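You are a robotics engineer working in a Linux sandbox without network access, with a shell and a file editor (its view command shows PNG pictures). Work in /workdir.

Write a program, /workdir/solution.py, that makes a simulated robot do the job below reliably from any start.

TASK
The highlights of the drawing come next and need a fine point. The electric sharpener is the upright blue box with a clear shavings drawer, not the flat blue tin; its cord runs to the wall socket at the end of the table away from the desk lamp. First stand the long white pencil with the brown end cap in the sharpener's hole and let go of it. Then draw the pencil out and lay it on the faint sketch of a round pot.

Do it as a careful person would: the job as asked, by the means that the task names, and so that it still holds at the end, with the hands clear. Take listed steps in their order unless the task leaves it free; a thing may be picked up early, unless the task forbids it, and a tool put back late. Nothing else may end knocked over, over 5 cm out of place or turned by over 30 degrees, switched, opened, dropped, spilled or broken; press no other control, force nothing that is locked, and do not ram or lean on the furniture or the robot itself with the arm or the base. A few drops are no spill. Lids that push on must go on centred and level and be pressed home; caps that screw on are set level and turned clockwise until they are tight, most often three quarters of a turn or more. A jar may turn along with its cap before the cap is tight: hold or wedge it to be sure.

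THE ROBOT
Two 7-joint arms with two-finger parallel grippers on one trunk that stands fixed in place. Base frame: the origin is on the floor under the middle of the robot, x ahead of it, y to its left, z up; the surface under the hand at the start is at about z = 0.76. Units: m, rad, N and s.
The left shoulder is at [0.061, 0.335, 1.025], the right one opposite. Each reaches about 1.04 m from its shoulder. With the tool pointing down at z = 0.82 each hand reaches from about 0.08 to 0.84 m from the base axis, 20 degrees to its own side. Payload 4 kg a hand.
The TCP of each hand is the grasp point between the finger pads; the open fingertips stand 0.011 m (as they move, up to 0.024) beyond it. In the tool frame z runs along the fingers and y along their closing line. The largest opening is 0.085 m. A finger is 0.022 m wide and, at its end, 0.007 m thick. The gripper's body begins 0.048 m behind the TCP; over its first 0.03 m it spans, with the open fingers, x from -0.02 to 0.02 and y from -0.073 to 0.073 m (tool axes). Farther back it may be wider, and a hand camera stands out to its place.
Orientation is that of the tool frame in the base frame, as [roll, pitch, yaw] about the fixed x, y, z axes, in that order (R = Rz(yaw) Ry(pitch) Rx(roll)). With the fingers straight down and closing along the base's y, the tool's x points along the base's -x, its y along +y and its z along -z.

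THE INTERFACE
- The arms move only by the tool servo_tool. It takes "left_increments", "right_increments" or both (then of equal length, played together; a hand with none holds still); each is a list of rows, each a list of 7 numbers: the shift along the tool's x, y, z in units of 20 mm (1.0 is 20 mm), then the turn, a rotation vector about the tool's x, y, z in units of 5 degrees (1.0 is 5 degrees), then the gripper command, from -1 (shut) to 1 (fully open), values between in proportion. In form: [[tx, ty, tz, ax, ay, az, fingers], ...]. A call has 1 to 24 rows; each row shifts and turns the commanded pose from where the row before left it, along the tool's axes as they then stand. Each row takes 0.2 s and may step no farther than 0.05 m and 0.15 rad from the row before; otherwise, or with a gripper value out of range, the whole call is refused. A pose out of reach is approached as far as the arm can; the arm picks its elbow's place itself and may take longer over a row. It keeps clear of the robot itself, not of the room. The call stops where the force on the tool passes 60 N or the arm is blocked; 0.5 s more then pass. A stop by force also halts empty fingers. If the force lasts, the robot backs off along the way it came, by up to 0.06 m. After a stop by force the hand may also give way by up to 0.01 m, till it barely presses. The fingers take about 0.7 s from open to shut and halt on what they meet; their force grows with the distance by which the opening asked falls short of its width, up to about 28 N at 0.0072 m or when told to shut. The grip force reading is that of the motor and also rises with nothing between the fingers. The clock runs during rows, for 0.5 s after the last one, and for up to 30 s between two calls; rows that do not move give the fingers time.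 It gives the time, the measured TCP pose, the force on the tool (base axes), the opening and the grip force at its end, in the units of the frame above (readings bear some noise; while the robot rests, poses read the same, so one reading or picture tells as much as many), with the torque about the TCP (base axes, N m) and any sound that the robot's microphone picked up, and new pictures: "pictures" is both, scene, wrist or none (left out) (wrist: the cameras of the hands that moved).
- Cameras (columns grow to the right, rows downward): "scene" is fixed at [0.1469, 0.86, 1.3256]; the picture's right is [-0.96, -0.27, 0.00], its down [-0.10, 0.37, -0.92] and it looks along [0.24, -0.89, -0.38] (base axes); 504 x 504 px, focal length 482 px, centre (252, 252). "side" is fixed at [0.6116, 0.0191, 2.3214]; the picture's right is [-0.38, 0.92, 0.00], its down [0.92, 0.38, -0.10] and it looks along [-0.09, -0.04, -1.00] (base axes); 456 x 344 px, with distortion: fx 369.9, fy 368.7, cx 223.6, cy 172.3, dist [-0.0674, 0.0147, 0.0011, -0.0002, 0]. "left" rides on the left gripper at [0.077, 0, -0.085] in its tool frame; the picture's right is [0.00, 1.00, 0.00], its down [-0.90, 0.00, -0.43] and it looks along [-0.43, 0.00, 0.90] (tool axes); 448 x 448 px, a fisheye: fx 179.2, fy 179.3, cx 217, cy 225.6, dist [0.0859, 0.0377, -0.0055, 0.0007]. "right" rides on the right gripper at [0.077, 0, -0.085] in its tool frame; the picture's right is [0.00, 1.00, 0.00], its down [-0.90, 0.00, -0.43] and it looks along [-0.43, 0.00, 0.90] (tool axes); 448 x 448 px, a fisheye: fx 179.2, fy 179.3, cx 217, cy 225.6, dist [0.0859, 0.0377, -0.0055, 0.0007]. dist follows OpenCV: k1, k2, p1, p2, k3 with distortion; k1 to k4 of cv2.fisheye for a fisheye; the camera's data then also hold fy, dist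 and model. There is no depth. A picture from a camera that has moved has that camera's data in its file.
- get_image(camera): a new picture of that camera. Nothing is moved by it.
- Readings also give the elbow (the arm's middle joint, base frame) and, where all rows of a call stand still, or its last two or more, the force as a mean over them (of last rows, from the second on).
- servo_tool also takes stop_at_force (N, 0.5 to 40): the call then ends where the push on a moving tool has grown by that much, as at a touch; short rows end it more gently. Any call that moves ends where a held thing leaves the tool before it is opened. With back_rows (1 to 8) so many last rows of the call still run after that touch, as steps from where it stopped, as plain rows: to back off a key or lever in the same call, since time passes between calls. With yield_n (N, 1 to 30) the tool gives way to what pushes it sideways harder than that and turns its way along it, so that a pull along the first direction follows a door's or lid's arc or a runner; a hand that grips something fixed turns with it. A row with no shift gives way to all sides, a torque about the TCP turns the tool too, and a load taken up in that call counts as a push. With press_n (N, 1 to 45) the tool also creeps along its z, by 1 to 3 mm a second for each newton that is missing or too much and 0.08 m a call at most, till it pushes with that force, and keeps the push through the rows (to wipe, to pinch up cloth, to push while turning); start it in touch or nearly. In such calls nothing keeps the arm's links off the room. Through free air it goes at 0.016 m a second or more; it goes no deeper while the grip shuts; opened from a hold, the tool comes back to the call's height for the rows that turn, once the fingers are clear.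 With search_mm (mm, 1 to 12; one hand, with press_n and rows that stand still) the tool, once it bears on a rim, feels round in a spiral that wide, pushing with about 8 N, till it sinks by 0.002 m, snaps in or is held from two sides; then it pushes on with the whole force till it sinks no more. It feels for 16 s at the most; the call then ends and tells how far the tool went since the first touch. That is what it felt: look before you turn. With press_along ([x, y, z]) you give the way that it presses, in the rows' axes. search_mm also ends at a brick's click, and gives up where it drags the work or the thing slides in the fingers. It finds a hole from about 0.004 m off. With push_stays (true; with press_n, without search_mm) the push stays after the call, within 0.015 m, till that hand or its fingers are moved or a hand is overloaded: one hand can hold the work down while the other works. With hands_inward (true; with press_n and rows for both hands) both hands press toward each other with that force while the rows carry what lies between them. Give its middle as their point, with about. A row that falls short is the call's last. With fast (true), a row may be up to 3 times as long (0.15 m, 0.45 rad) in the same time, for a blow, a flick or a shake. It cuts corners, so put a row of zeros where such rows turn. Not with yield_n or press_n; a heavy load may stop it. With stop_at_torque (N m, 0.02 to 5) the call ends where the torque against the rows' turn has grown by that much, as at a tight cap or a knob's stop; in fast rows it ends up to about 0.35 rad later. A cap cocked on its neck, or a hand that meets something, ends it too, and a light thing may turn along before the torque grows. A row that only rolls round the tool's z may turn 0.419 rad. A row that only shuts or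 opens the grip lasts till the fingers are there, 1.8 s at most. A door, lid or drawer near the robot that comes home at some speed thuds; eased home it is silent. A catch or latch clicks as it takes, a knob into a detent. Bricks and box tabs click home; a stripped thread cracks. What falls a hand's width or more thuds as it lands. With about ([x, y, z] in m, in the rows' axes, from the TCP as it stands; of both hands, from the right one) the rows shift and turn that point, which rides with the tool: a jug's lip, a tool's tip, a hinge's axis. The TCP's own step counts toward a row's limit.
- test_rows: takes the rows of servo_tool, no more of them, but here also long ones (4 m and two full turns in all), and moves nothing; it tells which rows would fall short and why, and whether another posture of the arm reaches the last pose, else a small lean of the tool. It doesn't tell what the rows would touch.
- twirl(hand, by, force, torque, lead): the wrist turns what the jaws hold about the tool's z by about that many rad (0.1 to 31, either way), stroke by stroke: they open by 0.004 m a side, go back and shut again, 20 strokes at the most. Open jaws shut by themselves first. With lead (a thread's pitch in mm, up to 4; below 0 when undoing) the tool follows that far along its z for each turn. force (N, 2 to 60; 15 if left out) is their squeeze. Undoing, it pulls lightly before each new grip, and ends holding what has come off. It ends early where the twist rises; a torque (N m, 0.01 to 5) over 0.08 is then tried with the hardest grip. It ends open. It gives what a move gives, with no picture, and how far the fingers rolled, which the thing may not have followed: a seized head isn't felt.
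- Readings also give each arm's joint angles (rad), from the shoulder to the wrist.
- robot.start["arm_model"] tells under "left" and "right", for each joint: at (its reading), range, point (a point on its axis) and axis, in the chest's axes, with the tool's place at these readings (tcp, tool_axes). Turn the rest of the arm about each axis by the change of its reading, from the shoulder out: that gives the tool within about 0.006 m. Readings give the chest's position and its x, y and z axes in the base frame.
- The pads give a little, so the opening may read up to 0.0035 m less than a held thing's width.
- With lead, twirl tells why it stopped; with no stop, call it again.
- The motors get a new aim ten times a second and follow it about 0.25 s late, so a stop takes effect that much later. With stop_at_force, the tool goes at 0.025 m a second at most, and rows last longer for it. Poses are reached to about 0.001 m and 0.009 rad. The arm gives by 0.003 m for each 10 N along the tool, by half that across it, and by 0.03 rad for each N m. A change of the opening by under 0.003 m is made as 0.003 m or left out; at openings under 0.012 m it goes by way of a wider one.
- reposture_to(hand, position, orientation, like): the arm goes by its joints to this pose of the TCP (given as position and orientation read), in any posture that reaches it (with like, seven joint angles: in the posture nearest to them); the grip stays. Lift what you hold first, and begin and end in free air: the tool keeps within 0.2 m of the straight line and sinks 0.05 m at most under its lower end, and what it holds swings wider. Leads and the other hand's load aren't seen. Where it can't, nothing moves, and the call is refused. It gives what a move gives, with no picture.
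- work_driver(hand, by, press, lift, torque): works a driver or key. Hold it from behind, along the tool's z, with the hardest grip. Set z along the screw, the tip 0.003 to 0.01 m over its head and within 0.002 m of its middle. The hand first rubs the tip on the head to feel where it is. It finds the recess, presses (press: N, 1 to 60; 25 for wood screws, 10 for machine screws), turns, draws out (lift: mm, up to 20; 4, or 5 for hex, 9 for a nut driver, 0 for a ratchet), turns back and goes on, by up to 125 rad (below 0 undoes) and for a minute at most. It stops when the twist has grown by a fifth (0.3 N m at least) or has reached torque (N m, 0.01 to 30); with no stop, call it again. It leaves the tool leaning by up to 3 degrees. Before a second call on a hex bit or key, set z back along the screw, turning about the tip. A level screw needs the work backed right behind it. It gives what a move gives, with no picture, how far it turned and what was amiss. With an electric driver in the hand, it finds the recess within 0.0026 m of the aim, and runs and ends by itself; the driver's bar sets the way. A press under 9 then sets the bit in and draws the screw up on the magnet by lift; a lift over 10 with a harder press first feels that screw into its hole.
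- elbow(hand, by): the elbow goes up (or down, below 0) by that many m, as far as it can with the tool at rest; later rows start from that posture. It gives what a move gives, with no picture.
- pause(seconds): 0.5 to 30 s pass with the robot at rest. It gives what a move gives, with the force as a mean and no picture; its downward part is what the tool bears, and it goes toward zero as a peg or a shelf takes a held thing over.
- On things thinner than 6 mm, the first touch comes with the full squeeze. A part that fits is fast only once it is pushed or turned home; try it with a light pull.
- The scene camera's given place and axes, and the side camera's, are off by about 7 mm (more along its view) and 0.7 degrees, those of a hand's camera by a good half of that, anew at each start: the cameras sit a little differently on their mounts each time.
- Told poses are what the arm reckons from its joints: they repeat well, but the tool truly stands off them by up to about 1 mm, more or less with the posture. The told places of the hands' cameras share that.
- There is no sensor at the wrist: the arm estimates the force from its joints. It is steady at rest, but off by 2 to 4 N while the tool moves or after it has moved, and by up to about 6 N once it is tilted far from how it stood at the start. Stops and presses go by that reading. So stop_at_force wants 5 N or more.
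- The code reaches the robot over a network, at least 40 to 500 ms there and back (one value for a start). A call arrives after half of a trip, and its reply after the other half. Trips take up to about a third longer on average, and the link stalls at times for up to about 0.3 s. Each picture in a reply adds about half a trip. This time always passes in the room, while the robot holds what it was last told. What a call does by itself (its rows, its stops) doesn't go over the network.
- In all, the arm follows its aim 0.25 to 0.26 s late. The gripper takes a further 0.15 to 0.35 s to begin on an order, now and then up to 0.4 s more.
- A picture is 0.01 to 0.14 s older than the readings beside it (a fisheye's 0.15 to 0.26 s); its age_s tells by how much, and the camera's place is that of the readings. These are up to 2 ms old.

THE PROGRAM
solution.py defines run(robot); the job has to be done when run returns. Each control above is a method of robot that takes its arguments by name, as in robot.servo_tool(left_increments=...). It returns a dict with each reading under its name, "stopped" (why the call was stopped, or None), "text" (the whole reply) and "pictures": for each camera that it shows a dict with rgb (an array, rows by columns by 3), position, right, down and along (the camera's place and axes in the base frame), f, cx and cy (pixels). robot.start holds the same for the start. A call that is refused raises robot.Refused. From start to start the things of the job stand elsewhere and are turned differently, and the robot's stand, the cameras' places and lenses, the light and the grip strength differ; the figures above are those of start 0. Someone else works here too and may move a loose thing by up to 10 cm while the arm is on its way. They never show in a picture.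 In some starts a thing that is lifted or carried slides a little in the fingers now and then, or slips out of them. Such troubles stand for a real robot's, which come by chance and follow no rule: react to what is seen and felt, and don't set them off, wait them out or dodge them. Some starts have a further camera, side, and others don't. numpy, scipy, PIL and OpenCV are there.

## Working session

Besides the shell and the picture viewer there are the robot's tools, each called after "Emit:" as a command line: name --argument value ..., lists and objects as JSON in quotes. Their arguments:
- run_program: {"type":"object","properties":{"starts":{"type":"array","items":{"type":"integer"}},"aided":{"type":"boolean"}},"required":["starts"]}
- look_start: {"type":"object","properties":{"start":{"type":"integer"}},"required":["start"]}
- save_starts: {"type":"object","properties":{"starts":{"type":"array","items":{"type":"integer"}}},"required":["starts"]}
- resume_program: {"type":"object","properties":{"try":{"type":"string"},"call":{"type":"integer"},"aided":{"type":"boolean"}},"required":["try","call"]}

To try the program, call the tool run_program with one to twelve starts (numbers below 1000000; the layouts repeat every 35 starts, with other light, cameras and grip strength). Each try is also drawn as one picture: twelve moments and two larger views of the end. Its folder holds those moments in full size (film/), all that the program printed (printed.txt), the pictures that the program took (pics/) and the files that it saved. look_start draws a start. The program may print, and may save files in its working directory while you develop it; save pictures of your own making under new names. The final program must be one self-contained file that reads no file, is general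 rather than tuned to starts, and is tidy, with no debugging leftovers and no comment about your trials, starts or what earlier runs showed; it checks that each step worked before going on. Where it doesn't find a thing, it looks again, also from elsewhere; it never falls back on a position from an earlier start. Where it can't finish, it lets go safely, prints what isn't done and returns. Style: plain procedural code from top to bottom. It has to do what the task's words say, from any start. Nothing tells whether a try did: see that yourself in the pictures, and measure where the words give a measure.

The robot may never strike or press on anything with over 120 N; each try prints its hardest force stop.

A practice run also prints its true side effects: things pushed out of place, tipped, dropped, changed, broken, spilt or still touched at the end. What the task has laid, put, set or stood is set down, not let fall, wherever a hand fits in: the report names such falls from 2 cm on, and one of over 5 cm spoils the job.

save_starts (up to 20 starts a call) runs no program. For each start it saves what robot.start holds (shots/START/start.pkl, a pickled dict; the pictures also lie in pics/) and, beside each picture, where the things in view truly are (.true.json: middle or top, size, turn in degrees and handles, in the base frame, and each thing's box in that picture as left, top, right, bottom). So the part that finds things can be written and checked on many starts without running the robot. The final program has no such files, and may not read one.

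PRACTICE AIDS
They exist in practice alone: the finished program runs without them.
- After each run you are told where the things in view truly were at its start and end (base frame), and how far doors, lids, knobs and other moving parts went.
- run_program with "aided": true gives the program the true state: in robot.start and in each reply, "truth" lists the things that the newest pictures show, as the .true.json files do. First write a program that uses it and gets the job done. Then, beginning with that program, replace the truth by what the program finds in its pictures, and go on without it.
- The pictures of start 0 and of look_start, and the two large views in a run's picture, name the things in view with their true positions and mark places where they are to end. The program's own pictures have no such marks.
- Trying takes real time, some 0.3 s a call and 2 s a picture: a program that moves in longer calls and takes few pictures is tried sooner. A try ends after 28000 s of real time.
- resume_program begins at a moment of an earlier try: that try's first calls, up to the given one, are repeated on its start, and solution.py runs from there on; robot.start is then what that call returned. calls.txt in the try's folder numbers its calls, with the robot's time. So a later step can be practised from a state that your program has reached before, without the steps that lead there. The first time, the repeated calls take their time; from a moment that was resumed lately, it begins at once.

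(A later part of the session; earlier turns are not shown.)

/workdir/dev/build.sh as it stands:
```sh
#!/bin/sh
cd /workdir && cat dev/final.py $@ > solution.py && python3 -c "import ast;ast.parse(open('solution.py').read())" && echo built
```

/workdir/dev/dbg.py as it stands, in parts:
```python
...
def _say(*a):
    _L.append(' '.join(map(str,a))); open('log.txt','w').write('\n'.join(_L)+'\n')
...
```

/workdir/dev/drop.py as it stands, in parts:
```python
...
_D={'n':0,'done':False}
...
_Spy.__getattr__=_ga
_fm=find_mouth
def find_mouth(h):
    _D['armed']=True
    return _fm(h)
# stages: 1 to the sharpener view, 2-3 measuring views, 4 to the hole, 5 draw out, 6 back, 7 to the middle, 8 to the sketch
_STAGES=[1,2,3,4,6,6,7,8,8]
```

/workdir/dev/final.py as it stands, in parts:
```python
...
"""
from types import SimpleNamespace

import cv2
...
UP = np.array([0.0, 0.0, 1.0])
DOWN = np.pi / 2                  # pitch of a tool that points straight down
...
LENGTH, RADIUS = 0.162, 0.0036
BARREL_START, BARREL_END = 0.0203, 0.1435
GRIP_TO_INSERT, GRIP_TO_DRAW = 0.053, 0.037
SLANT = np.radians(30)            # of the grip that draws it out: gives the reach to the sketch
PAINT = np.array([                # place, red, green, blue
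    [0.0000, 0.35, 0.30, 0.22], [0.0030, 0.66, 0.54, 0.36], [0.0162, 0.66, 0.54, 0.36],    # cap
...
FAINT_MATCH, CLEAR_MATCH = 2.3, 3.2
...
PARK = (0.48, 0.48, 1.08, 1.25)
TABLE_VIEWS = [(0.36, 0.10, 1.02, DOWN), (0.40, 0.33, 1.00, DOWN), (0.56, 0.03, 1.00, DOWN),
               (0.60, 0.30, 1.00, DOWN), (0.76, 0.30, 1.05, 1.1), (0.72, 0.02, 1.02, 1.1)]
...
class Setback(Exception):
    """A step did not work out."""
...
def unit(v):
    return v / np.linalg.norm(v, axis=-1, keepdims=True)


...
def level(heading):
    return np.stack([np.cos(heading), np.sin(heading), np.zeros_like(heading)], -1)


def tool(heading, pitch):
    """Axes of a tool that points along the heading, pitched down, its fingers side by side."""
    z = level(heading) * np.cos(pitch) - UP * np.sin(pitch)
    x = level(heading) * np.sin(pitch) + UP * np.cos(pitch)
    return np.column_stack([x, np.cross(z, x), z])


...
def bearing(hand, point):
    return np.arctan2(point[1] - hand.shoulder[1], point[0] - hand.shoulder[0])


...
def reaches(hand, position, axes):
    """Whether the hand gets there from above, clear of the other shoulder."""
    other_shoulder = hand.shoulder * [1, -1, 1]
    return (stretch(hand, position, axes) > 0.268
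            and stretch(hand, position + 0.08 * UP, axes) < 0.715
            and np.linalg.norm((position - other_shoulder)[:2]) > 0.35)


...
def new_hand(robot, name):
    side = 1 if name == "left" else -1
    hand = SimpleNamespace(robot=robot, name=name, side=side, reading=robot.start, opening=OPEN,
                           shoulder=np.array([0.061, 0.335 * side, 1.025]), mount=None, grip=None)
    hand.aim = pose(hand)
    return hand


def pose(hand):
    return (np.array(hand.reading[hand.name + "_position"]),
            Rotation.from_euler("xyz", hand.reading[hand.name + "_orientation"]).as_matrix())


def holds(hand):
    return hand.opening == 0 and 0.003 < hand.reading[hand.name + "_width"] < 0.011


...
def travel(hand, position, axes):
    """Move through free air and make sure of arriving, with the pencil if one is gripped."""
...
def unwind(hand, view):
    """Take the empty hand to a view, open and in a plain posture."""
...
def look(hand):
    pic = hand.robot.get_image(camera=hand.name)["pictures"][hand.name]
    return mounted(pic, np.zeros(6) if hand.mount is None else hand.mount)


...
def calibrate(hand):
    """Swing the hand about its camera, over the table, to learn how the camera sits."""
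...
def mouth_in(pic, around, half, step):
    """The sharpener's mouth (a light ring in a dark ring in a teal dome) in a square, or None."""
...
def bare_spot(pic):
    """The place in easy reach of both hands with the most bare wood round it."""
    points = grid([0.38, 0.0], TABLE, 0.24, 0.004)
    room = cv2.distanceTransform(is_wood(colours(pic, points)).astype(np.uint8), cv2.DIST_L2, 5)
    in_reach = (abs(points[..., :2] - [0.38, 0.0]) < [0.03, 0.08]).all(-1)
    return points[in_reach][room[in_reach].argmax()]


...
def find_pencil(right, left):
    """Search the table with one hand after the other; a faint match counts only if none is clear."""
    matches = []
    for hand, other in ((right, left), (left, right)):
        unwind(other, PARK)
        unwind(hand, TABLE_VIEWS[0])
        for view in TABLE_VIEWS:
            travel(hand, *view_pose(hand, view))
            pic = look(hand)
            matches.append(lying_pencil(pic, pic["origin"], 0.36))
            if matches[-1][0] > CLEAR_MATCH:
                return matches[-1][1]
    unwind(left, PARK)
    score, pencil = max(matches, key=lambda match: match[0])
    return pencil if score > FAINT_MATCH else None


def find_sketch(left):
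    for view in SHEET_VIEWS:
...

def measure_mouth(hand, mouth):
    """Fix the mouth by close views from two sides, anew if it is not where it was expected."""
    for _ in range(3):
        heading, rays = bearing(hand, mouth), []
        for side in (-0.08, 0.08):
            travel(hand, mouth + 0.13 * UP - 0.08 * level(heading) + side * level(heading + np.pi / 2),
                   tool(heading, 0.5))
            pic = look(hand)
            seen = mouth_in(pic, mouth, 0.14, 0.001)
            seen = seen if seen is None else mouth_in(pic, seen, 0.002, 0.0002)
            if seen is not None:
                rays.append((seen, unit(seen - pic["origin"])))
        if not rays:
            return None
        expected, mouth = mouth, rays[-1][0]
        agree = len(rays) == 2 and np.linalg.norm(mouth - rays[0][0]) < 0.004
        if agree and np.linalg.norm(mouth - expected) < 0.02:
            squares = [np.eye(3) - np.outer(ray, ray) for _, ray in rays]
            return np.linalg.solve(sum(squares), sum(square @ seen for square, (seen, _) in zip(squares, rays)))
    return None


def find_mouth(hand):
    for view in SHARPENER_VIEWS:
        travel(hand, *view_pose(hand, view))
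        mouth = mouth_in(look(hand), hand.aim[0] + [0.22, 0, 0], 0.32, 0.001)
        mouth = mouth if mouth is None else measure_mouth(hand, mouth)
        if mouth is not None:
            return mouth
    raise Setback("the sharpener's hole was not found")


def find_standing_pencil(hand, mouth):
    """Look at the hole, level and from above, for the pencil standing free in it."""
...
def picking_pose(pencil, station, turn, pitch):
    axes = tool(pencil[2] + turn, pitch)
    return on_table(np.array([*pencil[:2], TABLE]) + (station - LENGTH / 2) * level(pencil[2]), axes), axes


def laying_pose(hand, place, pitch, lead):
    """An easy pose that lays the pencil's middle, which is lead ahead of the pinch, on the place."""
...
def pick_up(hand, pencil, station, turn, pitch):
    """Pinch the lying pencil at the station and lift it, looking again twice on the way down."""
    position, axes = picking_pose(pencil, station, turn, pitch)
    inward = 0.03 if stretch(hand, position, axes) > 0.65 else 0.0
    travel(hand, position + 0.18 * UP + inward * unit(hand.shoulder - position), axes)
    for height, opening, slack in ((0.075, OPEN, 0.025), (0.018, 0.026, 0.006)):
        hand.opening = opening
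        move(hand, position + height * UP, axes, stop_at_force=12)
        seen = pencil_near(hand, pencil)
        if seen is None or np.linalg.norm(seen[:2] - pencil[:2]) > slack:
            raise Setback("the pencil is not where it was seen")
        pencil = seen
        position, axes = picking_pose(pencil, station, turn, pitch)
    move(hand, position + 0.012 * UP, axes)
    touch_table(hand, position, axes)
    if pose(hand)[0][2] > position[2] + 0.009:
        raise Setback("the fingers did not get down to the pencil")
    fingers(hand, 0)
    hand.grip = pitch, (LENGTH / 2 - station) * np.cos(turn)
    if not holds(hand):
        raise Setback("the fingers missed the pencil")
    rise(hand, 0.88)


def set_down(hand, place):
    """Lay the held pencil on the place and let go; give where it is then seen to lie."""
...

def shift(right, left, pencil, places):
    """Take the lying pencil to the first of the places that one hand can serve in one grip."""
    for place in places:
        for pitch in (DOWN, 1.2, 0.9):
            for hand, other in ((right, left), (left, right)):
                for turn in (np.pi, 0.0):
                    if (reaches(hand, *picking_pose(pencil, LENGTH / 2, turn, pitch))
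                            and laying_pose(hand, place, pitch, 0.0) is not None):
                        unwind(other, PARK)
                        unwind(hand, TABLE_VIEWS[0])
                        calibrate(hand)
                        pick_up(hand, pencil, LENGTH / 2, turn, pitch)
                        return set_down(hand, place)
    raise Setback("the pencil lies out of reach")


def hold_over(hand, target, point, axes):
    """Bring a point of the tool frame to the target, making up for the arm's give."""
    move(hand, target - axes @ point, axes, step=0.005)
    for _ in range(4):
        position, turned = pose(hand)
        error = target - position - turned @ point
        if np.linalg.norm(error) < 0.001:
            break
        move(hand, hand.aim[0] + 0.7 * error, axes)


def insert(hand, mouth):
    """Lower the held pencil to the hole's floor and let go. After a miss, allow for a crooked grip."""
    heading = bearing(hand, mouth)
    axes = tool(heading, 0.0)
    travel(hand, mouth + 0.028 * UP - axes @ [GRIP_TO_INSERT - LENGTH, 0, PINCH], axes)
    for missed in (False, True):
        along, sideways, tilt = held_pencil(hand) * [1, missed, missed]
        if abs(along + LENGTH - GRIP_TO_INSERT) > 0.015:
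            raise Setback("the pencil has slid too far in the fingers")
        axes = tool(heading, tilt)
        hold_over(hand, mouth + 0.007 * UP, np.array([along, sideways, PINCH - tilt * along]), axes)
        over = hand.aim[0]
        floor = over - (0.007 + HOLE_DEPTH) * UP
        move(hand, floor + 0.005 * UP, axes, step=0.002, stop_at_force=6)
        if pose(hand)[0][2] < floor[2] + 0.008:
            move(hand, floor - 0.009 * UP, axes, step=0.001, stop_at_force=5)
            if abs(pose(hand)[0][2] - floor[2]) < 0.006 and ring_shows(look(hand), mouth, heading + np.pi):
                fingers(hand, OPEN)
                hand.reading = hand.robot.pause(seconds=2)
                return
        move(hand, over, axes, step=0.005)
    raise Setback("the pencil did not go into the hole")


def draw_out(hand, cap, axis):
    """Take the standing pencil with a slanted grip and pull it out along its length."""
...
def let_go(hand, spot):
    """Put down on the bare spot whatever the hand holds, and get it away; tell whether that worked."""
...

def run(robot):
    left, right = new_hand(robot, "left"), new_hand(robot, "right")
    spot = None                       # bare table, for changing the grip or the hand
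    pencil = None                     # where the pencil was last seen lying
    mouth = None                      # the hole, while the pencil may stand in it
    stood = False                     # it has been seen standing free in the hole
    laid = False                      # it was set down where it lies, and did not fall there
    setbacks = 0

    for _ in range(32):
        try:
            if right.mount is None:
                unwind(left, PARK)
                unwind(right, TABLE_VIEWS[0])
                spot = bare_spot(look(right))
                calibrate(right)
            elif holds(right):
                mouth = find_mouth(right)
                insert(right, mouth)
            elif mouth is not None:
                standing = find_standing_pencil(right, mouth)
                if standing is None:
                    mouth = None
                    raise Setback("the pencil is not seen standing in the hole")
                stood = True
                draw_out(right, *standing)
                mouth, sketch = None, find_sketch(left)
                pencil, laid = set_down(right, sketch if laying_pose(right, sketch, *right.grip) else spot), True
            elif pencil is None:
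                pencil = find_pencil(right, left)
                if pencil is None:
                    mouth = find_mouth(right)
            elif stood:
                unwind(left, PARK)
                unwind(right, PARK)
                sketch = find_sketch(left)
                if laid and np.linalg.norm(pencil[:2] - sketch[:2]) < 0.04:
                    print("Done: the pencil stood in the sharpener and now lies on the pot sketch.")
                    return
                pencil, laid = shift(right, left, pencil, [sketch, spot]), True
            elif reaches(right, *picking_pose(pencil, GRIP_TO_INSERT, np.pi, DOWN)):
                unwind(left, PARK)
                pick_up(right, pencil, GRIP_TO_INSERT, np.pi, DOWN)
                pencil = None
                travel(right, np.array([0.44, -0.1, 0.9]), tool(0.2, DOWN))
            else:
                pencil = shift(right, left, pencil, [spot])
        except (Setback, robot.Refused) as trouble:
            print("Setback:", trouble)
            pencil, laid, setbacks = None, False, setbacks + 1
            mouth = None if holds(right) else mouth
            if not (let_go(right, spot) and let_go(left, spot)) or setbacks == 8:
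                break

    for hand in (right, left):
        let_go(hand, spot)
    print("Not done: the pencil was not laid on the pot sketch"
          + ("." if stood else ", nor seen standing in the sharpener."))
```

View /workdir/view/z.png

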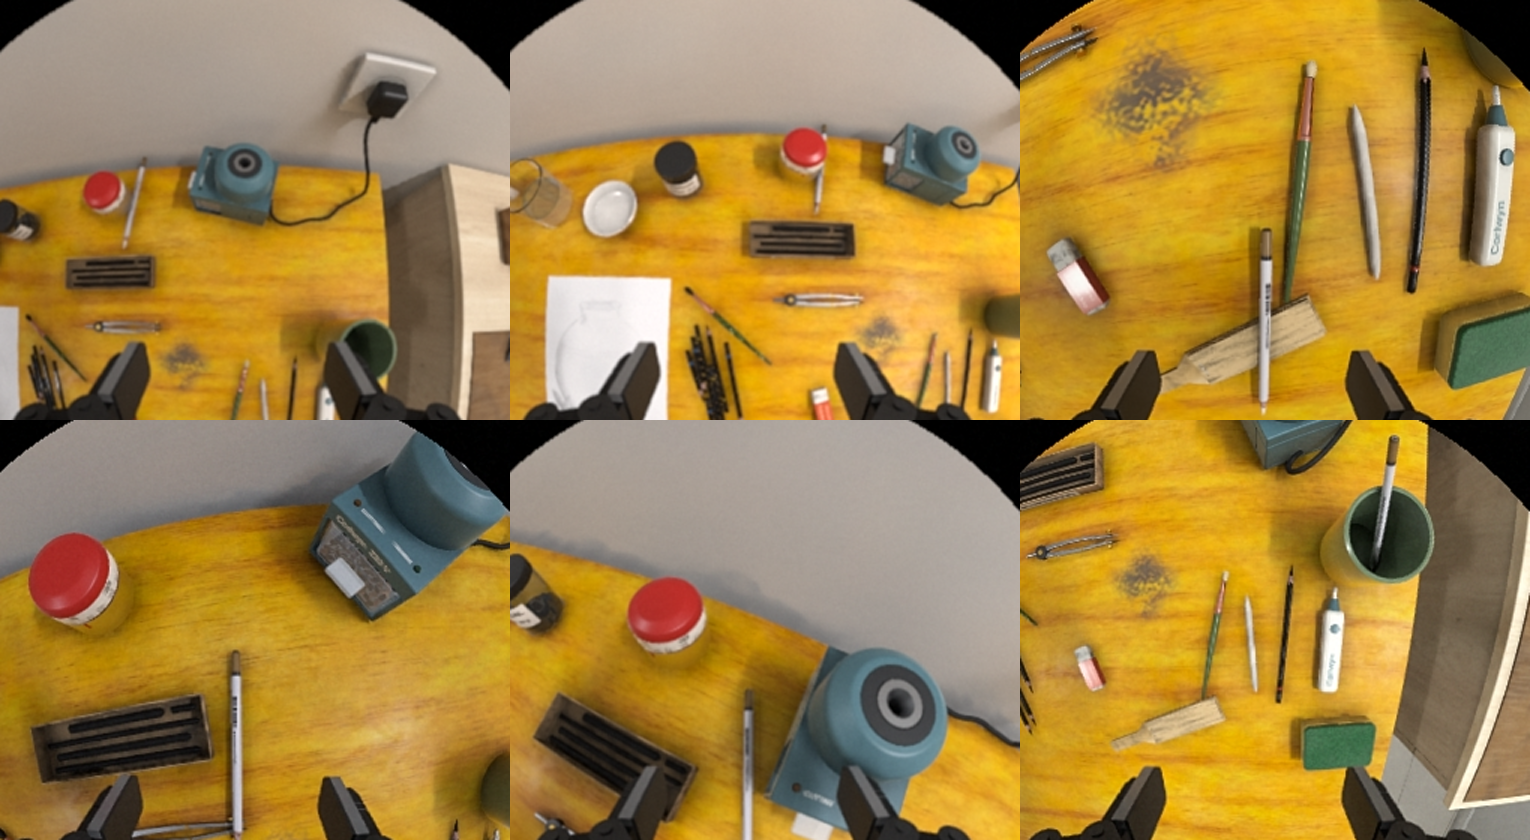

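```bash
cd /workdir && python3 - <<'E'
s=open('dev/final.py').read()
def rep(a,b):
    global s
    assert s.count(a)==1,(s.count(a),a)
    s=s.replace(a,b)
rep('from types import SimpleNamespace\n','from itertools import product\nfrom types import SimpleNamespace\n')
rep('''GRIP_TO_INSERT, GRIP_TO_DRAW = 0.053, 0.037
''','''GRIP_TO_INSERT, GRIP_TO_DRAW = 0.053, 0.037
GRIPS_TO_SHIFT = [0.081, 0.115, 0.045, 0.130, 0.032]
''')
# find_pencil raises
rep('''    score, pencil = max(matches, key=lambda match: match[0])
    return pencil if score > FAINT_MATCH else None
''','''    score, pencil = max(matches, key=lambda match: match[0])
    if score < FAINT_MATCH:
        raise Setback("the pencil was not found")
    return pencil
''')
a=s.index('def measure_mouth('); b=s.index('def find_mouth(')
s=s[:a]+'''def sight_mouth(hand, mouth, side):
    """Look for the mouth from close by and a little to one side: its place or None, and the camera's."""
    heading = bearing(hand, mouth)
    travel(hand, mouth + 0.13 * UP - 0.08 * level(heading) + side * level(heading + np.pi / 2), tool(heading, 0.5))
    pic = look(hand)
    seen = mouth_in(pic, mouth, 0.14, 0.001)
    return seen if seen is None else mouth_in(pic, seen, 0.002, 0.0002), pic["origin"]


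def measure_mouth(hand, mouth):
    """Fix the mouth by close views from two sides, anew if it is not where it was expected."""
    for _ in range(3):
        sights = [sight_mouth(hand, mouth, side) for side in (-0.08, 0.08)]
        rays = [(seen, unit(seen - eye)) for seen, eye in sights if seen is not None]
        if not rays:
            return None
        expected, mouth = mouth, rays[-1][0]
        agree = len(rays) == 2 and np.linalg.norm(mouth - rays[0][0]) < 0.004
        if agree and np.linalg.norm(mouth - expected) < 0.02:
            squares = [np.eye(3) - np.outer(ray, ray) for _, ray in rays]
            return np.linalg.solve(sum(squares), sum(square @ seen for square, (seen, _) in zip(squares, rays)))
    return None


'''+s[b:]
rep('''    if pose(hand)[0][2] > position[2] + 0.009:
        raise Setback("the fingers did not get down to the pencil")''','''    if pose(hand)[0][2] > position[2] + 0.011:
        raise Setback("the fingers did not get down to the pencil")''')
a=s.index('def shift('); b=s.index('def hold_over(')
s=s[:a]+'''def shift(right, left, pencil, places, attempt):
    """Take the lying pencil to the first of the places within reach; each attempt tries another grip first."""
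    for place, station, pitch, (hand, other), turn in product(
            places, np.roll(GRIPS_TO_SHIFT, -attempt), (DOWN, 1.2, 0.9), ((right, left), (left, right)), (np.pi, 0)):
        if (reaches(hand, *picking_pose(pencil, station, turn, pitch))
                and laying_pose(hand, place, pitch, (LENGTH / 2 - station) * np.cos(turn))):
            unwind(other, PARK)
            unwind(hand, TABLE_VIEWS[0])
            calibrate(hand)
            pick_up(hand, pencil, station, turn, pitch)
            return set_down(hand, place)
    raise Setback("the pencil lies out of reach")


'''+s[b:]
rep('''    heading = bearing(hand, mouth)
    axes = tool(heading, 0.0)
    travel(hand, mouth + 0.028''','''    travel(hand, np.array([0.44, 0.1 * hand.side, 0.93]), tool(-0.2 * hand.side, DOWN))
    seen, _ = sight_mouth(hand, mouth, 0.08)
    if seen is None or np.linalg.norm((seen - mouth)[:2]) > 0.004:
        raise Setback("the sharpener is not where it was seen")
    heading = bearing(hand, mouth)
    axes = tool(heading, 0.0)
    travel(hand, mouth + 0.028''')
a=s.index('def run(robot):')
s=s[:a]+'''def run(robot):
    left, right = new_hand(robot, "left"), new_hand(robot, "right")
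    spot = None                       # bare table, for changing the grip or the hand
    pencil = None                     # where the pencil was last seen lying
    mouth = None                      # the hole, while the pencil may stand in it
    stood = False                     # the pencil has been seen standing free in the hole
    laid = True                       # it was set down where it lies, and did not fall there
    setbacks = 0

    for _ in range(32):
        try:
            if right.mount is None:
                unwind(left, PARK)
                unwind(right, TABLE_VIEWS[0])
                spot = bare_spot(look(right))
                calibrate(right)
            elif mouth is not None:
                standing = find_standing_pencil(right, mouth)
                if standing is None:
                    mouth = find_mouth(right)
                    standing = find_standing_pencil(right, mouth)
                if standing is not None:
                    stood = True
                    draw_out(right, *standing)
                    mouth, sketch = None, find_sketch(left)
                    pencil = set_down(right, sketch if laying_pose(right, sketch, *right.grip) else spot)
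                mouth, laid = None, standing is not None
            elif pencil is None:
                pencil = find_pencil(right, left)
            elif stood:
                unwind(left, PARK)
                unwind(right, PARK)
                sketch = find_sketch(left)
                if laid and np.linalg.norm(pencil[:2] - sketch[:2]) < 0.04:
                    print("Done: the pencil stood in the sharpener and now lies on the pot sketch.")
                    return
                pencil, laid = shift(right, left, pencil, [sketch, spot], setbacks), True
            elif laid and reaches(right, *picking_pose(pencil, GRIP_TO_INSERT, np.pi, DOWN)):
                unwind(left, PARK)
                unwind(right, TABLE_VIEWS[0])
                hole = find_mouth(right)
                unwind(right, TABLE_VIEWS[0])
                pick_up(right, pencil, GRIP_TO_INSERT, np.pi, DOWN)
                pencil, mouth = None, hole
                insert(right, mouth)
            else:
                pencil, laid = shift(right, left, pencil, [spot], setbacks), True
        except (Setback, robot.Refused) as trouble:
            print("Setback:", trouble)
            pencil, laid, setbacks = None, holds(right) or holds(left), setbacks + 1
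            mouth = None if laid else mouth
            if not (let_go(right, spot) and let_go(left, spot)) or setbacks == 8:
                break

    for hand in (right, left):
        let_go(hand, spot)
    print("Not done: the pencil was not laid on the pot sketch"
          + ("." if stood else ", nor seen standing in the sharpener."))
'''
open('dev/final.py','w').write(s)
E
awk 'length>118' dev/final.py
```

```text
(no output)
```

```bash
cd /workdir && python3 - <<'E'
s=open('dev/final.py').read()
a=s.index('                standing = find_standing_pencil(right, mouth)\n'); b=s.index('            elif pencil is None:')
s=s[:a]+'''                standing = find_standing_pencil(right, mouth) or find_standing_pencil(right, find_mouth(right))
                if standing is None:
                    mouth = None
                    raise Setback("the pencil is not seen standing in the hole")
                stood = True
                draw_out(right, *standing)
                mouth, sketch = None, find_sketch(left)
                pencil, laid = set_down(right, sketch if laying_pose(right, sketch, *right.grip) else spot), True
'''+s[b:]
open('dev/final.py','w').write(s)
d=open('dev/drop.py').read()
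d=d.replace('''_fm=find_mouth
def find_mouth(h):
    _D['armed']=True
    return _fm(h)
''','''_fm=insert
def insert(*a):
    _D['armed']=True
    return _fm(*a)
_sp=standing_pencil
def standing_pencil(*a):
    r=_sp(*a)
    if not _D.get('blind'):
        _D['blind']=True; _say('!! BLINDED'); return None
    return r
''').replace('''# stages: 1 to the sharpener view, 2-3 measuring views, 4 to the hole, 5 draw out, 6 back, 7 to the middle, 8 to the sketch
_STAGES=[1,2,3,4,6,6,7,8,8]''','''# stages: 1 to the middle, 2 to the check view, 3 to the hole, 4 draw out, 5 back, 6 to the middle, 7 to the sketch
_STAGES=[2,2,2,3,4,5,5,6,7,7,7]''')
open('dev/drop.py','w').write(d)
E
dev/build.sh dev/dbg.py dev/drop.py
```

```text
built
```

Emit:
run_program --starts '[105,106,107,110,113,117,118,120]' --aided true

```text
start 105: the program ran to its end; ended at 446 s after 198 calls; force stops 0; side effects: none; picture: runs/015_start105/film.png
truly, at the start (base frame, m): white charcoal pencil middle [0.255, -0.135, 0.764], turned -4.0 degrees; sharpener top [0.886, -0.376, 0.825], turned -61.0 degrees; pot sketch middle [0.652, 0.249, 0.76], its own corners [[0.509, 0.361, 0.76], [0.499, 0.151, 0.76], [0.796, 0.138, 0.76], [0.805, 0.347, 0.76]], 100% lying open; sponge middle [0.505, -0.41, 0.776]; sandpaper block middle [0.52, -0.17, 0.764], turned -70.0 degrees; thin paper stump middle [0.63, -0.295, 0.764], turned 5.0 degrees; hard charcoal pencil middle [0.64, -0.335, 0.763], turned -4.0 degrees; electric eraser middle [0.637, -0.39, 0.769], turned 0.0 degrees; small blending brush middle [0.64, -0.25, 0.764], turned -13.0 degrees; soft charcoal pencil middle [0.567, 0.075, 0.763], turned -170.0 degrees; medium charcoal pencil middle [0.6, 0.064, 0.763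], turned -168.0 degrees; pencil pot middle [0.74, -0.41, 0.81], turned -90.0 degrees; vinyl eraser middle [0.61, -0.08, 0.766], turned 15.0 degrees; medium charcoal pencil middle [0.65, 0.083, 0.763], turned -168.0 degrees; soft charcoal pencil middle [0.642, 0.046, 0.763], turned -170.0 degrees; soft charcoal pencil middle [0.657, 0.102, 0.763], turned -163.0 degrees
truly, at the end (base frame, m): white charcoal pencil middle [0.654, 0.253, 0.764], turned 64.0 degrees; sharpener top [0.886, -0.376, 0.825], turned -61.0 degrees; pot sketch middle [0.652, 0.25, 0.76], its own corners [[0.508, 0.361, 0.76], [0.5, 0.151, 0.76], [0.797, 0.14, 0.76], [0.805, 0.35, 0.76]], 100% lying open; sponge middle [0.505, -0.41, 0.776]; medium charcoal pencil middle [0.37, 0.4, 0.763], turned -90.0 degrees; electric eraser middle [0.637, -0.39, 0.769], turned 0.0 degrees; finished leaf study middle [0.615, 0.595, 0.76], its own corners [[0.461, 0.692, 0.76], [0.472, 0.482, 0.76], [0.769, 0.498, 0.762], [0.758, 0.707, 0.76]], 100% lying open; paper blending stump middle [0.29, 0.4, 0.766], turned -90.0 degrees; hard charcoal pencil middle [0.64, -0.335, 0.763], turned -4.0 degrees; pencil pot middle [0.74, -0.41, 0.81], turned -90.0 degrees; thin paper stump middle [0.63, -0.295, 0.764], turned 5.0 degrees; drawing board middle [0.58, -0.765, 0.809], turned -90.0 degrees; small blending brush middle [0.64, -0.25, 0.764], turned -13.0 degrees; sandpaper block middle [0.52, -0.17, 0.764], turned -70.0 degrees
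truly, parts that move: electric eraser button slides from 0 (shut) to 2 (open) mm: -0 at the start, -0 to -0 on the way, -0 at the end; compass leg turns from 0 (shut) to 45 (open) degrees: 0 at the start, 0 to 0 on the way, 0 at the end; drawing board clip turns from 0 (shut) to 32 (open) degrees: -0 at the start, -0 to -0 on the way, -0 at the end; fixative spray button slides from 0 (shut) to 6 (open) mm: -0 at the start, -0 to -0 on the way, -0 at the end; dial turns from 0 (shut) to 355 (open) degrees: 0 at the start, 0 to 0 on the way, 0 at the end
Setback: test: the held thing left the tool
Setback: the pencil is not seen standing in the hole
Done: the pencil stood in the sharpener and now lies on the pot sketch.
time 445.9

start 106: the program ran to its end; ended at 764 s after 298 calls; force stops 0; side effects: willow stub was pushed out of place; picture: runs/015_start106/film.png
truly, at the start (base frame, m): white charcoal pencil middle [0.35, 0.098, 0.764], turned -90.0 degrees; sharpener top [0.903, -0.174, 0.825], turned 145.0 degrees; pot sketch middle [0.702, 0.299, 0.76], its own corners [[0.559, 0.411, 0.76], [0.549, 0.201, 0.76], [0.846, 0.188, 0.76], [0.855, 0.397, 0.76]], 100% lying open; sandpaper block middle [0.57, -0.12, 0.764], turned -70.0 degrees; vinyl eraser middle [0.66, -0.03, 0.766], turned 15.0 degrees; small blending brush middle [0.69, -0.2, 0.764], turned -13.0 degrees; soft charcoal pencil middle [0.617, 0.125, 0.763], turned -170.0 degrees; thin paper stump middle [0.68, -0.245, 0.764], turned 5.0 degrees; sponge middle [0.555, -0.36, 0.776]; medium charcoal pencil middle [0.65, 0.114, 0.763], turned -168.0 degrees; hard charcoal pencil middle [0.69, -0.285, 0.763], turned -4.0 degrees; soft charcoal pencil middle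 [0.692, 0.096, 0.763], turned -170.0 degrees; medium charcoal pencil middle [0.718, 0.121, 0.763], turned 12.0 degrees; electric eraser middle [0.687, -0.34, 0.769], turned 0.0 degrees; medium charcoal pencil middle [0.7, 0.133, 0.763], turned -168.0 degrees; medium charcoal pencil middle [0.42, 0.45, 0.763], turned -90.0 degrees
truly, at the end (base frame, m): white charcoal pencil middle [0.7, 0.3, 0.764], turned 16.0 degrees; sharpener top [0.903, -0.174, 0.825], turned 145.0 degrees; pot sketch middle [0.703, 0.299, 0.76], its own corners [[0.56, 0.411, 0.76], [0.55, 0.201, 0.76], [0.847, 0.188, 0.76], [0.857, 0.397, 0.76]], 100% lying open; medium charcoal pencil middle [0.42, 0.45, 0.763], turned -90.0 degrees; sponge middle [0.555, -0.36, 0.776]; paper blending stump middle [0.34, 0.45, 0.766], turned -90.0 degrees; drawing board middle [0.63, -0.715, 0.809], turned -90.0 degrees; electric eraser middle [0.687, -0.34, 0.769], turned 0.0 degrees; finished leaf study middle [0.665, 0.645, 0.76], its own corners [[0.511, 0.742, 0.76], [0.522, 0.532, 0.76], [0.819, 0.548, 0.762], [0.808, 0.757, 0.76]], 100% lying open; hard charcoal pencil middle [0.69, -0.285, 0.763], turned -4.0 degrees; pencil pot middle [0.79, -0.36, 0.81], turned -90.0 degrees; thin paper stump middle [0.68, -0.245, 0.764], turned 5.0 degrees
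truly, parts that move: electric eraser button slides from 0 (shut) to 2 (open) mm: -0 at the start, -0 to -0 on the way, -0 at the end; compass leg turns from 0 (shut) to 45 (open) degrees: 0 at the start, 0 to 0 on the way, 0 at the end; dial turns from 0 (shut) to 355 (open) degrees: 0 at the start, 0 to 0 on the way, 0 at the end; fixative spray button slides from 0 (shut) to 6 (open) mm: -0 at the start, -0 to -0 on the way, -0 at the end
Setback: test: the held thing left the tool
Setback: the pencil is not seen standing in the hole
Setback: the pencil is not where it was seen
Setback: the pencil is not where it was seen
Done: the pencil stood in the sharpener and now lies on the pot sketch.
time 763.7

start 107: the program ran to its end; ended at 455 s after 202 calls; force stops 0; side effects: none; picture: runs/015_start107/film.png
truly, at the start (base frame, m): white charcoal pencil middle [0.303, -0.225, 0.764], turned 6.0 degrees; sharpener top [0.852, -0.313, 0.825], turned -104.0 degrees; pot sketch middle [0.652, 0.199, 0.76], its own corners [[0.509, 0.311, 0.76], [0.499, 0.101, 0.76], [0.796, 0.088, 0.76], [0.805, 0.298, 0.76]], 100% lying open; soft charcoal pencil middle [0.567, 0.025, 0.763], turned -170.0 degrees; sandpaper block middle [0.52, -0.22, 0.764], turned -70.0 degrees; medium charcoal pencil middle [0.6, 0.015, 0.763], turned -168.0 degrees; medium charcoal pencil middle [0.65, 0.033, 0.763], turned -168.0 degrees; soft charcoal pencil middle [0.657, 0.052, 0.763], turned -163.0 degrees; soft charcoal pencil middle [0.642, -0.004, 0.763], turned -170.0 degrees; medium charcoal pencil middle [0.668, 0.021, 0.763], turned 12.0 degrees; soft charcoal pencil middle [0.673, 0.046, 0.763], turned -168.0 degrees; vinyl eraser middle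 [0.61, -0.13, 0.766], turned 15.0 degrees; sponge middle [0.505, -0.46, 0.776]; small blending brush middle [0.64, -0.3, 0.764], turned -13.0 degrees; thin paper stump middle [0.63, -0.345, 0.764], turned 5.0 degrees; medium charcoal pencil middle [0.37, 0.35, 0.763], turned -90.0 degrees
truly, at the end (base frame, m): white charcoal pencil middle [0.647, 0.207, 0.764], turned -137.0 degrees; sharpener top [0.851, -0.313, 0.825], turned -104.0 degrees; pot sketch middle [0.653, 0.2, 0.76], its own corners [[0.509, 0.311, 0.76], [0.5, 0.102, 0.76], [0.796, 0.088, 0.76], [0.806, 0.298, 0.76]], 100% lying open; sponge middle [0.505, -0.46, 0.776]; electric eraser middle [0.637, -0.44, 0.769], turned 0.0 degrees; electric eraser button middle [0.653, -0.44, 0.779], slid to -0.0 (shut 0.0, open 0.002); finished leaf study middle [0.615, 0.545, 0.76], its own corners [[0.461, 0.642, 0.76], [0.472, 0.432, 0.76], [0.769, 0.448, 0.762], [0.758, 0.658, 0.76]], 100% lying open; medium charcoal pencil middle [0.37, 0.35, 0.763], turned -90.0 degrees; hard charcoal pencil middle [0.64, -0.385, 0.763], turned -4.0 degrees; thin paper stump middle [0.63, -0.345, 0.764], turned 5.0 degrees; pencil pot middle [0.74, -0.46, 0.81], turned -90.0 degrees; paper blending stump middle [0.29, 0.35, 0.766], turned -90.0 degrees; small blending brush middle [0.64, -0.3, 0.764], turned -13.0 degrees; sandpaper block middle [0.52, -0.22, 0.764], turned -70.0 degrees; lamp shade middle [0.671, 0.85, 1.165], turned to 0.0 degrees (shut 0.0, open -40.0); drawing board middle [0.58, -0.815, 0.809], turned -90.0 degrees
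truly, parts that move: lamp shade turns from 0 (shut) to -40 (open) degrees: 0 at the start, 0 to 0 on the way, 0 at the end; compass leg turns from 0 (shut) to 45 (open) degrees: 0 at the start, 0 to 0 on the way, 0 at the end; electric eraser button slides from 0 (shut) to 2 (open) mm: -0 at the start, -0 to -0 on the way, -0 at the end; dial turns from 0 (shut) to 355 (open) degrees: 0 at the start, 0 to 0 on the way, 0 at the end
Setback: test: the held thing left the tool
Setback: the pencil is not seen standing in the hole
Setback: the pencil is not where it was seen
Done: the pencil stood in the sharpener and now lies on the pot sketch.
time 454.9

start 110: the program ran to its end; ended at 328 s after 149 calls; force stops 0; side effects: none; picture: runs/015_start110/film.png
truly, at the start (base frame, m): white charcoal pencil middle [0.258, 0.079, 0.764], turned -40.0 degrees; sharpener top [0.959, -0.385, 0.825], turned -142.0 degrees; pot sketch middle [0.652, 0.299, 0.76], its own corners [[0.509, 0.411, 0.76], [0.499, 0.201, 0.76], [0.796, 0.188, 0.76], [0.805, 0.397, 0.76]], 100% lying open; sandpaper block middle [0.52, -0.12, 0.764], turned -70.0 degrees; sponge middle [0.505, -0.36, 0.776]; soft charcoal pencil middle [0.567, 0.125, 0.763], turned -170.0 degrees; thin paper stump middle [0.63, -0.245, 0.764], turned 5.0 degrees; small blending brush middle [0.64, -0.2, 0.764], turned -13.0 degrees; vinyl eraser middle [0.61, -0.03, 0.766], turned 15.0 degrees; medium charcoal pencil middle [0.6, 0.114, 0.763], turned -168.0 degrees; hard charcoal pencil middle [0.64, -0.285, 0.763], turned -4.0 degrees; electric eraser middle [0.637, -0.34, 0.769], turned 0.0 degrees; medium charcoal pencil middle [0.65, 0.133, 0.763], turned -168.0 degrees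; soft charcoal pencil middle [0.657, 0.152, 0.763], turned -163.0 degrees; soft charcoal pencil middle [0.642, 0.096, 0.763], turned -170.0 degrees; medium charcoal pencil middle [0.37, 0.45, 0.763], turned -90.0 degrees
truly, at the end (base frame, m): white charcoal pencil middle [0.653, 0.298, 0.764], turned 165.0 degrees; sharpener top [0.959, -0.385, 0.825], turned -142.0 degrees; pot sketch middle [0.652, 0.299, 0.76], its own corners [[0.509, 0.411, 0.76], [0.499, 0.201, 0.76], [0.796, 0.188, 0.76], [0.805, 0.397, 0.76]], 100% lying open; sponge middle [0.505, -0.36, 0.776]; medium charcoal pencil middle [0.37, 0.45, 0.763], turned -90.0 degrees; paper blending stump middle [0.29, 0.45, 0.766], turned -90.0 degrees; electric eraser middle [0.637, -0.34, 0.769], turned 0.0 degrees; drawing board middle [0.58, -0.715, 0.809], turned -90.0 degrees; finished leaf study middle [0.615, 0.645, 0.76], its own corners [[0.461, 0.742, 0.76], [0.472, 0.532, 0.76], [0.769, 0.548, 0.762], [0.758, 0.757, 0.76]], 100% lying open; pencil pot middle [0.74, -0.36, 0.81], turned -90.0 degrees; hard charcoal pencil middle [0.64, -0.285, 0.763], turned -4.0 degrees; thin paper stump middle [0.63, -0.245, 0.764], turned 5.0 degrees; drawing board clip middle [0.722, -0.715, 0.814], turned to -0.0 degrees (shut 0.0, open 32.0)
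truly, parts that move: electric eraser button slides from 0 (shut) to 2 (open) mm: -0 at the start, -0 to -0 on the way, -0 at the end; compass leg turns from 0 (shut) to 45 (open) degrees: 0 at the start, 0 to 0 on the way, 0 at the end; drawing board clip turns from 0 (shut) to 32 (open) degrees: -0 at the start, -0 to -0 on the way, -0 at the end; pastel box lid turns from 0 (shut) to 105 (open) degrees: -0 at the start, -0 to -0 on the way, -0 at the end; dial turns from 0 (shut) to 355 (open) degrees: 0 at the start, 0 to 0 on the way, 0 at the end
Setback: test: the held thing left the tool
Done: the pencil stood in the sharpener and now lies on the pot sketch.
time 328.1

start 113: the program ran to its end; ended at 327 s after 147 calls; force stops 0; side effects: none; picture: runs/015_start113/film.png
truly, at the start (base frame, m): white charcoal pencil middle [0.314, 0.105, 0.764], turned -69.0 degrees; sharpener top [0.947, -0.384, 0.825], turned -9.0 degrees; pot sketch middle [0.652, 0.299, 0.76], its own corners [[0.509, 0.411, 0.76], [0.499, 0.201, 0.76], [0.796, 0.188, 0.76], [0.805, 0.397, 0.76]], 100% lying open; soft charcoal pencil middle [0.567, 0.125, 0.763], turned -170.0 degrees; sandpaper block middle [0.52, -0.12, 0.764], turned -70.0 degrees; sponge middle [0.505, -0.36, 0.776]; medium charcoal pencil middle [0.6, 0.114, 0.763], turned -168.0 degrees; medium charcoal pencil middle [0.37, 0.45, 0.763], turned -90.0 degrees; medium charcoal pencil middle [0.65, 0.133, 0.763], turned -168.0 degrees; soft charcoal pencil middle [0.657, 0.152, 0.763], turned -163.0 degrees; paper blending stump middle [0.29, 0.45, 0.766], turned -90.0 degrees; thin paper stump middle [0.63, -0.245, 0.764], turned 5.0 degrees; soft charcoal pencil middle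 [0.642, 0.096, 0.763], turned -170.0 degrees; medium charcoal pencil middle [0.668, 0.121, 0.763], turned 12.0 degrees; small blending brush middle [0.64, -0.2, 0.764], turned -13.0 degrees; hard charcoal pencil middle [0.64, -0.285, 0.763], turned -4.0 degrees
truly, at the end (base frame, m): white charcoal pencil middle [0.651, 0.3, 0.764], turned 165.0 degrees; sharpener top [0.947, -0.384, 0.825], turned -9.0 degrees; pot sketch middle [0.653, 0.299, 0.76], its own corners [[0.509, 0.411, 0.76], [0.5, 0.201, 0.76], [0.796, 0.188, 0.76], [0.806, 0.398, 0.76]], 100% lying open; sponge middle [0.505, -0.36, 0.776]; medium charcoal pencil middle [0.37, 0.45, 0.763], turned -90.0 degrees; paper blending stump middle [0.29, 0.45, 0.766], turned -90.0 degrees; electric eraser middle [0.637, -0.34, 0.769], turned 0.0 degrees; drawing board middle [0.58, -0.715, 0.809], turned -90.0 degrees; finished leaf study middle [0.615, 0.645, 0.76], its own corners [[0.461, 0.742, 0.76], [0.472, 0.532, 0.76], [0.769, 0.548, 0.762], [0.758, 0.757, 0.76]], 100% lying open; pencil pot middle [0.74, -0.36, 0.81], turned -90.0 degrees; hard charcoal pencil middle [0.64, -0.285, 0.763], turned -4.0 degrees; thin paper stump middle [0.63, -0.245, 0.764], turned 5.0 degrees; drawing board clip middle [0.722, -0.715, 0.814], turned to -0.0 degrees (shut 0.0, open 32.0)
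truly, parts that move: electric eraser button slides from 0 (shut) to 2 (open) mm: -0 at the start, -0 to -0 on the way, -0 at the end; compass leg turns from 0 (shut) to 45 (open) degrees: 0 at the start, 0 to 0 on the way, 0 at the end; drawing board clip turns from 0 (shut) to 32 (open) degrees: -0 at the start, -0 to -0 on the way, -0 at the end; pastel box lid turns from 0 (shut) to 105 (open) degrees: -0 at the start, -0 to -0 on the way, -0 at the end; dial turns from 0 (shut) to 355 (open) degrees: 0 at the start, 0 to 0 on the way, 0 at the end
Setback: test: the held thing left the tool
Done: the pencil stood in the sharpener and now lies on the pot sketch.
time 327.1

start 117: the program ran to its end; ended at 301 s after 139 calls; force stops 0; side effects: none; picture: runs/015_start117/film.png
truly, at the start (base frame, m): white charcoal pencil middle [0.259, -0.263, 0.764], turned -38.0 degrees; sharpener top [0.933, -0.391, 0.825], turned 120.0 degrees; pot sketch middle [0.652, 0.249, 0.76], its own corners [[0.509, 0.361, 0.76], [0.499, 0.151, 0.76], [0.796, 0.138, 0.76], [0.805, 0.347, 0.76]], 100% lying open; sandpaper block middle [0.52, -0.17, 0.764], turned -70.0 degrees; sponge middle [0.505, -0.41, 0.776]; thin paper stump middle [0.63, -0.295, 0.764], turned 5.0 degrees; soft charcoal pencil middle [0.567, 0.075, 0.763], turned -170.0 degrees; small blending brush middle [0.64, -0.25, 0.764], turned -13.0 degrees; hard charcoal pencil middle [0.64, -0.335, 0.763], turned -4.0 degrees; electric eraser middle [0.637, -0.39, 0.769], turned 0.0 degrees; medium charcoal pencil middle [0.6, 0.064, 0.763], turned -168.0 degrees; vinyl eraser middle [0.61, -0.08, 0.766], turned 15.0 degrees
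truly, at the end (base frame, m): white charcoal pencil middle [0.651, 0.255, 0.764], turned 161.0 degrees; sharpener top [0.933, -0.391, 0.825], turned 120.0 degrees; pot sketch middle [0.653, 0.249, 0.76], its own corners [[0.509, 0.361, 0.76], [0.5, 0.151, 0.76], [0.796, 0.138, 0.76], [0.806, 0.347, 0.76]], 100% lying open; sponge middle [0.505, -0.41, 0.776]; medium charcoal pencil middle [0.37, 0.4, 0.763], turned -90.0 degrees; electric eraser middle [0.637, -0.39, 0.769], turned 0.0 degrees; finished leaf study middle [0.615, 0.595, 0.76], its own corners [[0.461, 0.692, 0.76], [0.472, 0.482, 0.76], [0.769, 0.498, 0.762], [0.758, 0.707, 0.76]], 100% lying open; paper blending stump middle [0.29, 0.4, 0.766], turned -90.0 degrees; hard charcoal pencil middle [0.64, -0.335, 0.763], turned -4.0 degrees; pencil pot middle [0.74, -0.41, 0.81], turned -90.0 degrees; thin paper stump middle [0.63, -0.295, 0.764], turned 5.0 degrees; drawing board middle [0.58, -0.765, 0.809], turned -90.0 degrees; small blending brush middle [0.64, -0.25, 0.764], turned -13.0 degrees; sandpaper block middle [0.52, -0.17, 0.764], turned -70.0 degrees
truly, parts that move: electric eraser button slides from 0 (shut) to 2 (open) mm: -0 at the start, -0 to -0 on the way, -0 at the end; compass leg turns from 0 (shut) to 45 (open) degrees: 0 at the start, 0 to 0 on the way, 0 at the end; drawing board clip turns from 0 (shut) to 32 (open) degrees: -0 at the start, -0 to -0 on the way, -0 at the end; dial turns from 0 (shut) to 355 (open) degrees: 0 at the start, 0 to 0 on the way, 0 at the end
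Setback: test: the held thing left the tool
Done: the pencil stood in the sharpener and now lies on the pot sketch.
time 300.3

start 118: the program ran to its end; ended at 352 s after 142 calls; force stops 0; side effects: none; picture: runs/015_start118/film.png
truly, at the start (base frame, m): white charcoal pencil middle [0.268, -0.223, 0.764], turned -96.0 degrees; sharpener top [0.985, -0.27, 0.825], turned -97.0 degrees; pot sketch middle [0.652, 0.299, 0.76], its own corners [[0.509, 0.411, 0.76], [0.499, 0.201, 0.76], [0.796, 0.188, 0.76], [0.805, 0.397, 0.76]], 100% lying open; soft charcoal pencil middle [0.567, 0.125, 0.763], turned -170.0 degrees; sponge middle [0.505, -0.36, 0.776]; medium charcoal pencil middle [0.6, 0.114, 0.763], turned -168.0 degrees; sandpaper block middle [0.52, -0.12, 0.764], turned -70.0 degrees; thin paper stump middle [0.63, -0.245, 0.764], turned 5.0 degrees; hard charcoal pencil middle [0.64, -0.285, 0.763], turned -4.0 degrees; electric eraser middle [0.637, -0.34, 0.769], turned 0.0 degrees; soft charcoal pencil middle [0.642, 0.096, 0.763], turned -170.0 degrees; medium charcoal pencil middle [0.65, 0.133, 0.763], turned -168.0 degrees; small blending brush middle [0.64, -0.2, 0.764], turned -13.0 degrees; medium charcoal pencil middle [0.668, 0.121, 0.763], turned 12.0 degrees; soft charcoal pencil middle [0.657, 0.152, 0.763], turned -163.0 degrees; vinyl eraser middle [0.61, -0.03, 0.766], turned 15.0 degrees
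truly, at the end (base frame, m): white charcoal pencil middle [0.65, 0.303, 0.764], turned 165.0 degrees; sharpener top [0.985, -0.27, 0.825], turned -97.0 degrees; pot sketch middle [0.654, 0.299, 0.76], its own corners [[0.51, 0.411, 0.76], [0.5, 0.201, 0.76], [0.797, 0.187, 0.76], [0.807, 0.397, 0.76]], 100% lying open; sponge middle [0.505, -0.36, 0.776]; medium charcoal pencil middle [0.37, 0.45, 0.763], turned -90.0 degrees; paper blending stump middle [0.29, 0.45, 0.766], turned -90.0 degrees; electric eraser middle [0.637, -0.34, 0.769], turned 0.0 degrees; drawing board middle [0.58, -0.715, 0.809], turned -90.0 degrees; finished leaf study middle [0.615, 0.645, 0.76], its own corners [[0.461, 0.742, 0.76], [0.472, 0.532, 0.76], [0.769, 0.548, 0.762], [0.758, 0.757, 0.76]], 100% lying open; pencil pot middle [0.74, -0.36, 0.81], turned -90.0 degrees; hard charcoal pencil middle [0.64, -0.285, 0.763], turned -4.0 degrees; thin paper stump middle [0.63, -0.245, 0.764], turned 5.0 degrees; drawing board clip middle [0.722, -0.715, 0.814], turned to -0.0 degrees (shut 0.0, open 32.0)
truly, parts that move: electric eraser button slides from 0 (shut) to 2 (open) mm: -0 at the start, -0 to -0 on the way, -0 at the end; compass leg turns from 0 (shut) to 45 (open) degrees: 0 at the start, 0 to 0 on the way, 0 at the end; dial turns from 0 (shut) to 355 (open) degrees: 0 at the start, 0 to 0 on the way, 0 at the end; drawing board clip turns from 0 (shut) to 32 (open) degrees: -0 at the start, -0 to -0 on the way, -0 at the end
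Setback: test: the held thing left the tool
Done: the pencil stood in the sharpener and now lies on the pot sketch.
time 351.0

start 120: the program ran to its end; ended at 330 s after 151 calls; force stops 0; side effects: none; picture: runs/015_start120/film.png
truly, at the start (base frame, m): white charcoal pencil middle [0.269, -0.102, 0.764], turned -39.0 degrees; sharpener top [0.918, -0.404, 0.825], turned -106.0 degrees; pot sketch middle [0.652, 0.299, 0.76], its own corners [[0.509, 0.411, 0.76], [0.499, 0.201, 0.76], [0.796, 0.188, 0.76], [0.805, 0.397, 0.76]], 100% lying open; sandpaper block middle [0.52, -0.12, 0.764], turned -70.0 degrees; sponge middle [0.505, -0.36, 0.776]; soft charcoal pencil middle [0.567, 0.125, 0.763], turned -170.0 degrees; thin paper stump middle [0.63, -0.245, 0.764], turned 5.0 degrees; medium charcoal pencil middle [0.6, 0.114, 0.763], turned -168.0 degrees; small blending brush middle [0.64, -0.2, 0.764], turned -13.0 degrees; hard charcoal pencil middle [0.64, -0.285, 0.763], turned -4.0 degrees; vinyl eraser middle [0.61, -0.03, 0.766], turned 15.0 degrees; electric eraser middle [0.637, -0.34, 0.769], turned 0.0 degrees; soft charcoal pencil middle [0.642, 0.096, 0.763], turned -170.0 degrees; medium charcoal pencil middle [0.65, 0.133, 0.763], turned -168.0 degrees; medium charcoal pencil middle [0.668, 0.121, 0.763], turned 12.0 degrees; soft charcoal pencil middle [0.657, 0.152, 0.763], turned -163.0 degrees
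truly, at the end (base frame, m): white charcoal pencil middle [0.654, 0.306, 0.764], turned 67.0 degrees; sharpener top [0.918, -0.404, 0.825], turned -106.0 degrees; pot sketch middle [0.652, 0.299, 0.76], its own corners [[0.508, 0.41, 0.76], [0.5, 0.2, 0.76], [0.797, 0.188, 0.76], [0.805, 0.398, 0.76]], 100% lying open; sponge middle [0.505, -0.36, 0.776]; medium charcoal pencil middle [0.37, 0.45, 0.763], turned -90.0 degrees; paper blending stump middle [0.29, 0.45, 0.766], turned -90.0 degrees; electric eraser middle [0.637, -0.34, 0.769], turned 0.0 degrees; drawing board middle [0.58, -0.715, 0.809], turned -90.0 degrees; finished leaf study middle [0.615, 0.645, 0.76], its own corners [[0.461, 0.742, 0.76], [0.472, 0.532, 0.76], [0.769, 0.548, 0.762], [0.758, 0.757, 0.76]], 100% lying open; pencil pot middle [0.74, -0.36, 0.81], turned -90.0 degrees; hard charcoal pencil middle [0.64, -0.285, 0.763], turned -4.0 degrees; thin paper stump middle [0.629, -0.237, 0.764], turned 15.0 degrees; drawing board clip middle [0.722, -0.715, 0.814], turned to -0.0 degrees (shut 0.0, open 32.0)
truly, parts that move: electric eraser button slides from 0 (shut) to 2 (open) mm: -0 at the start, -0 to -0 on the way, -0 at the end; compass leg turns from 0 (shut) to 45 (open) degrees: 0 at the start, 0 to 0 on the way, 0 at the end; drawing board clip turns from 0 (shut) to 32 (open) degrees: -0 at the start, -0 to -0 on the way, -0 at the end; pastel box lid turns from 0 (shut) to 105 (open) degrees: -0 at the start, -0 to -0 on the way, -0 at the end
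Setback: test: the held thing left the tool
Setback: the pencil is not seen standing in the hole
Done: the pencil stood in the sharpener and now lies on the pot sketch.
time 329.4
```

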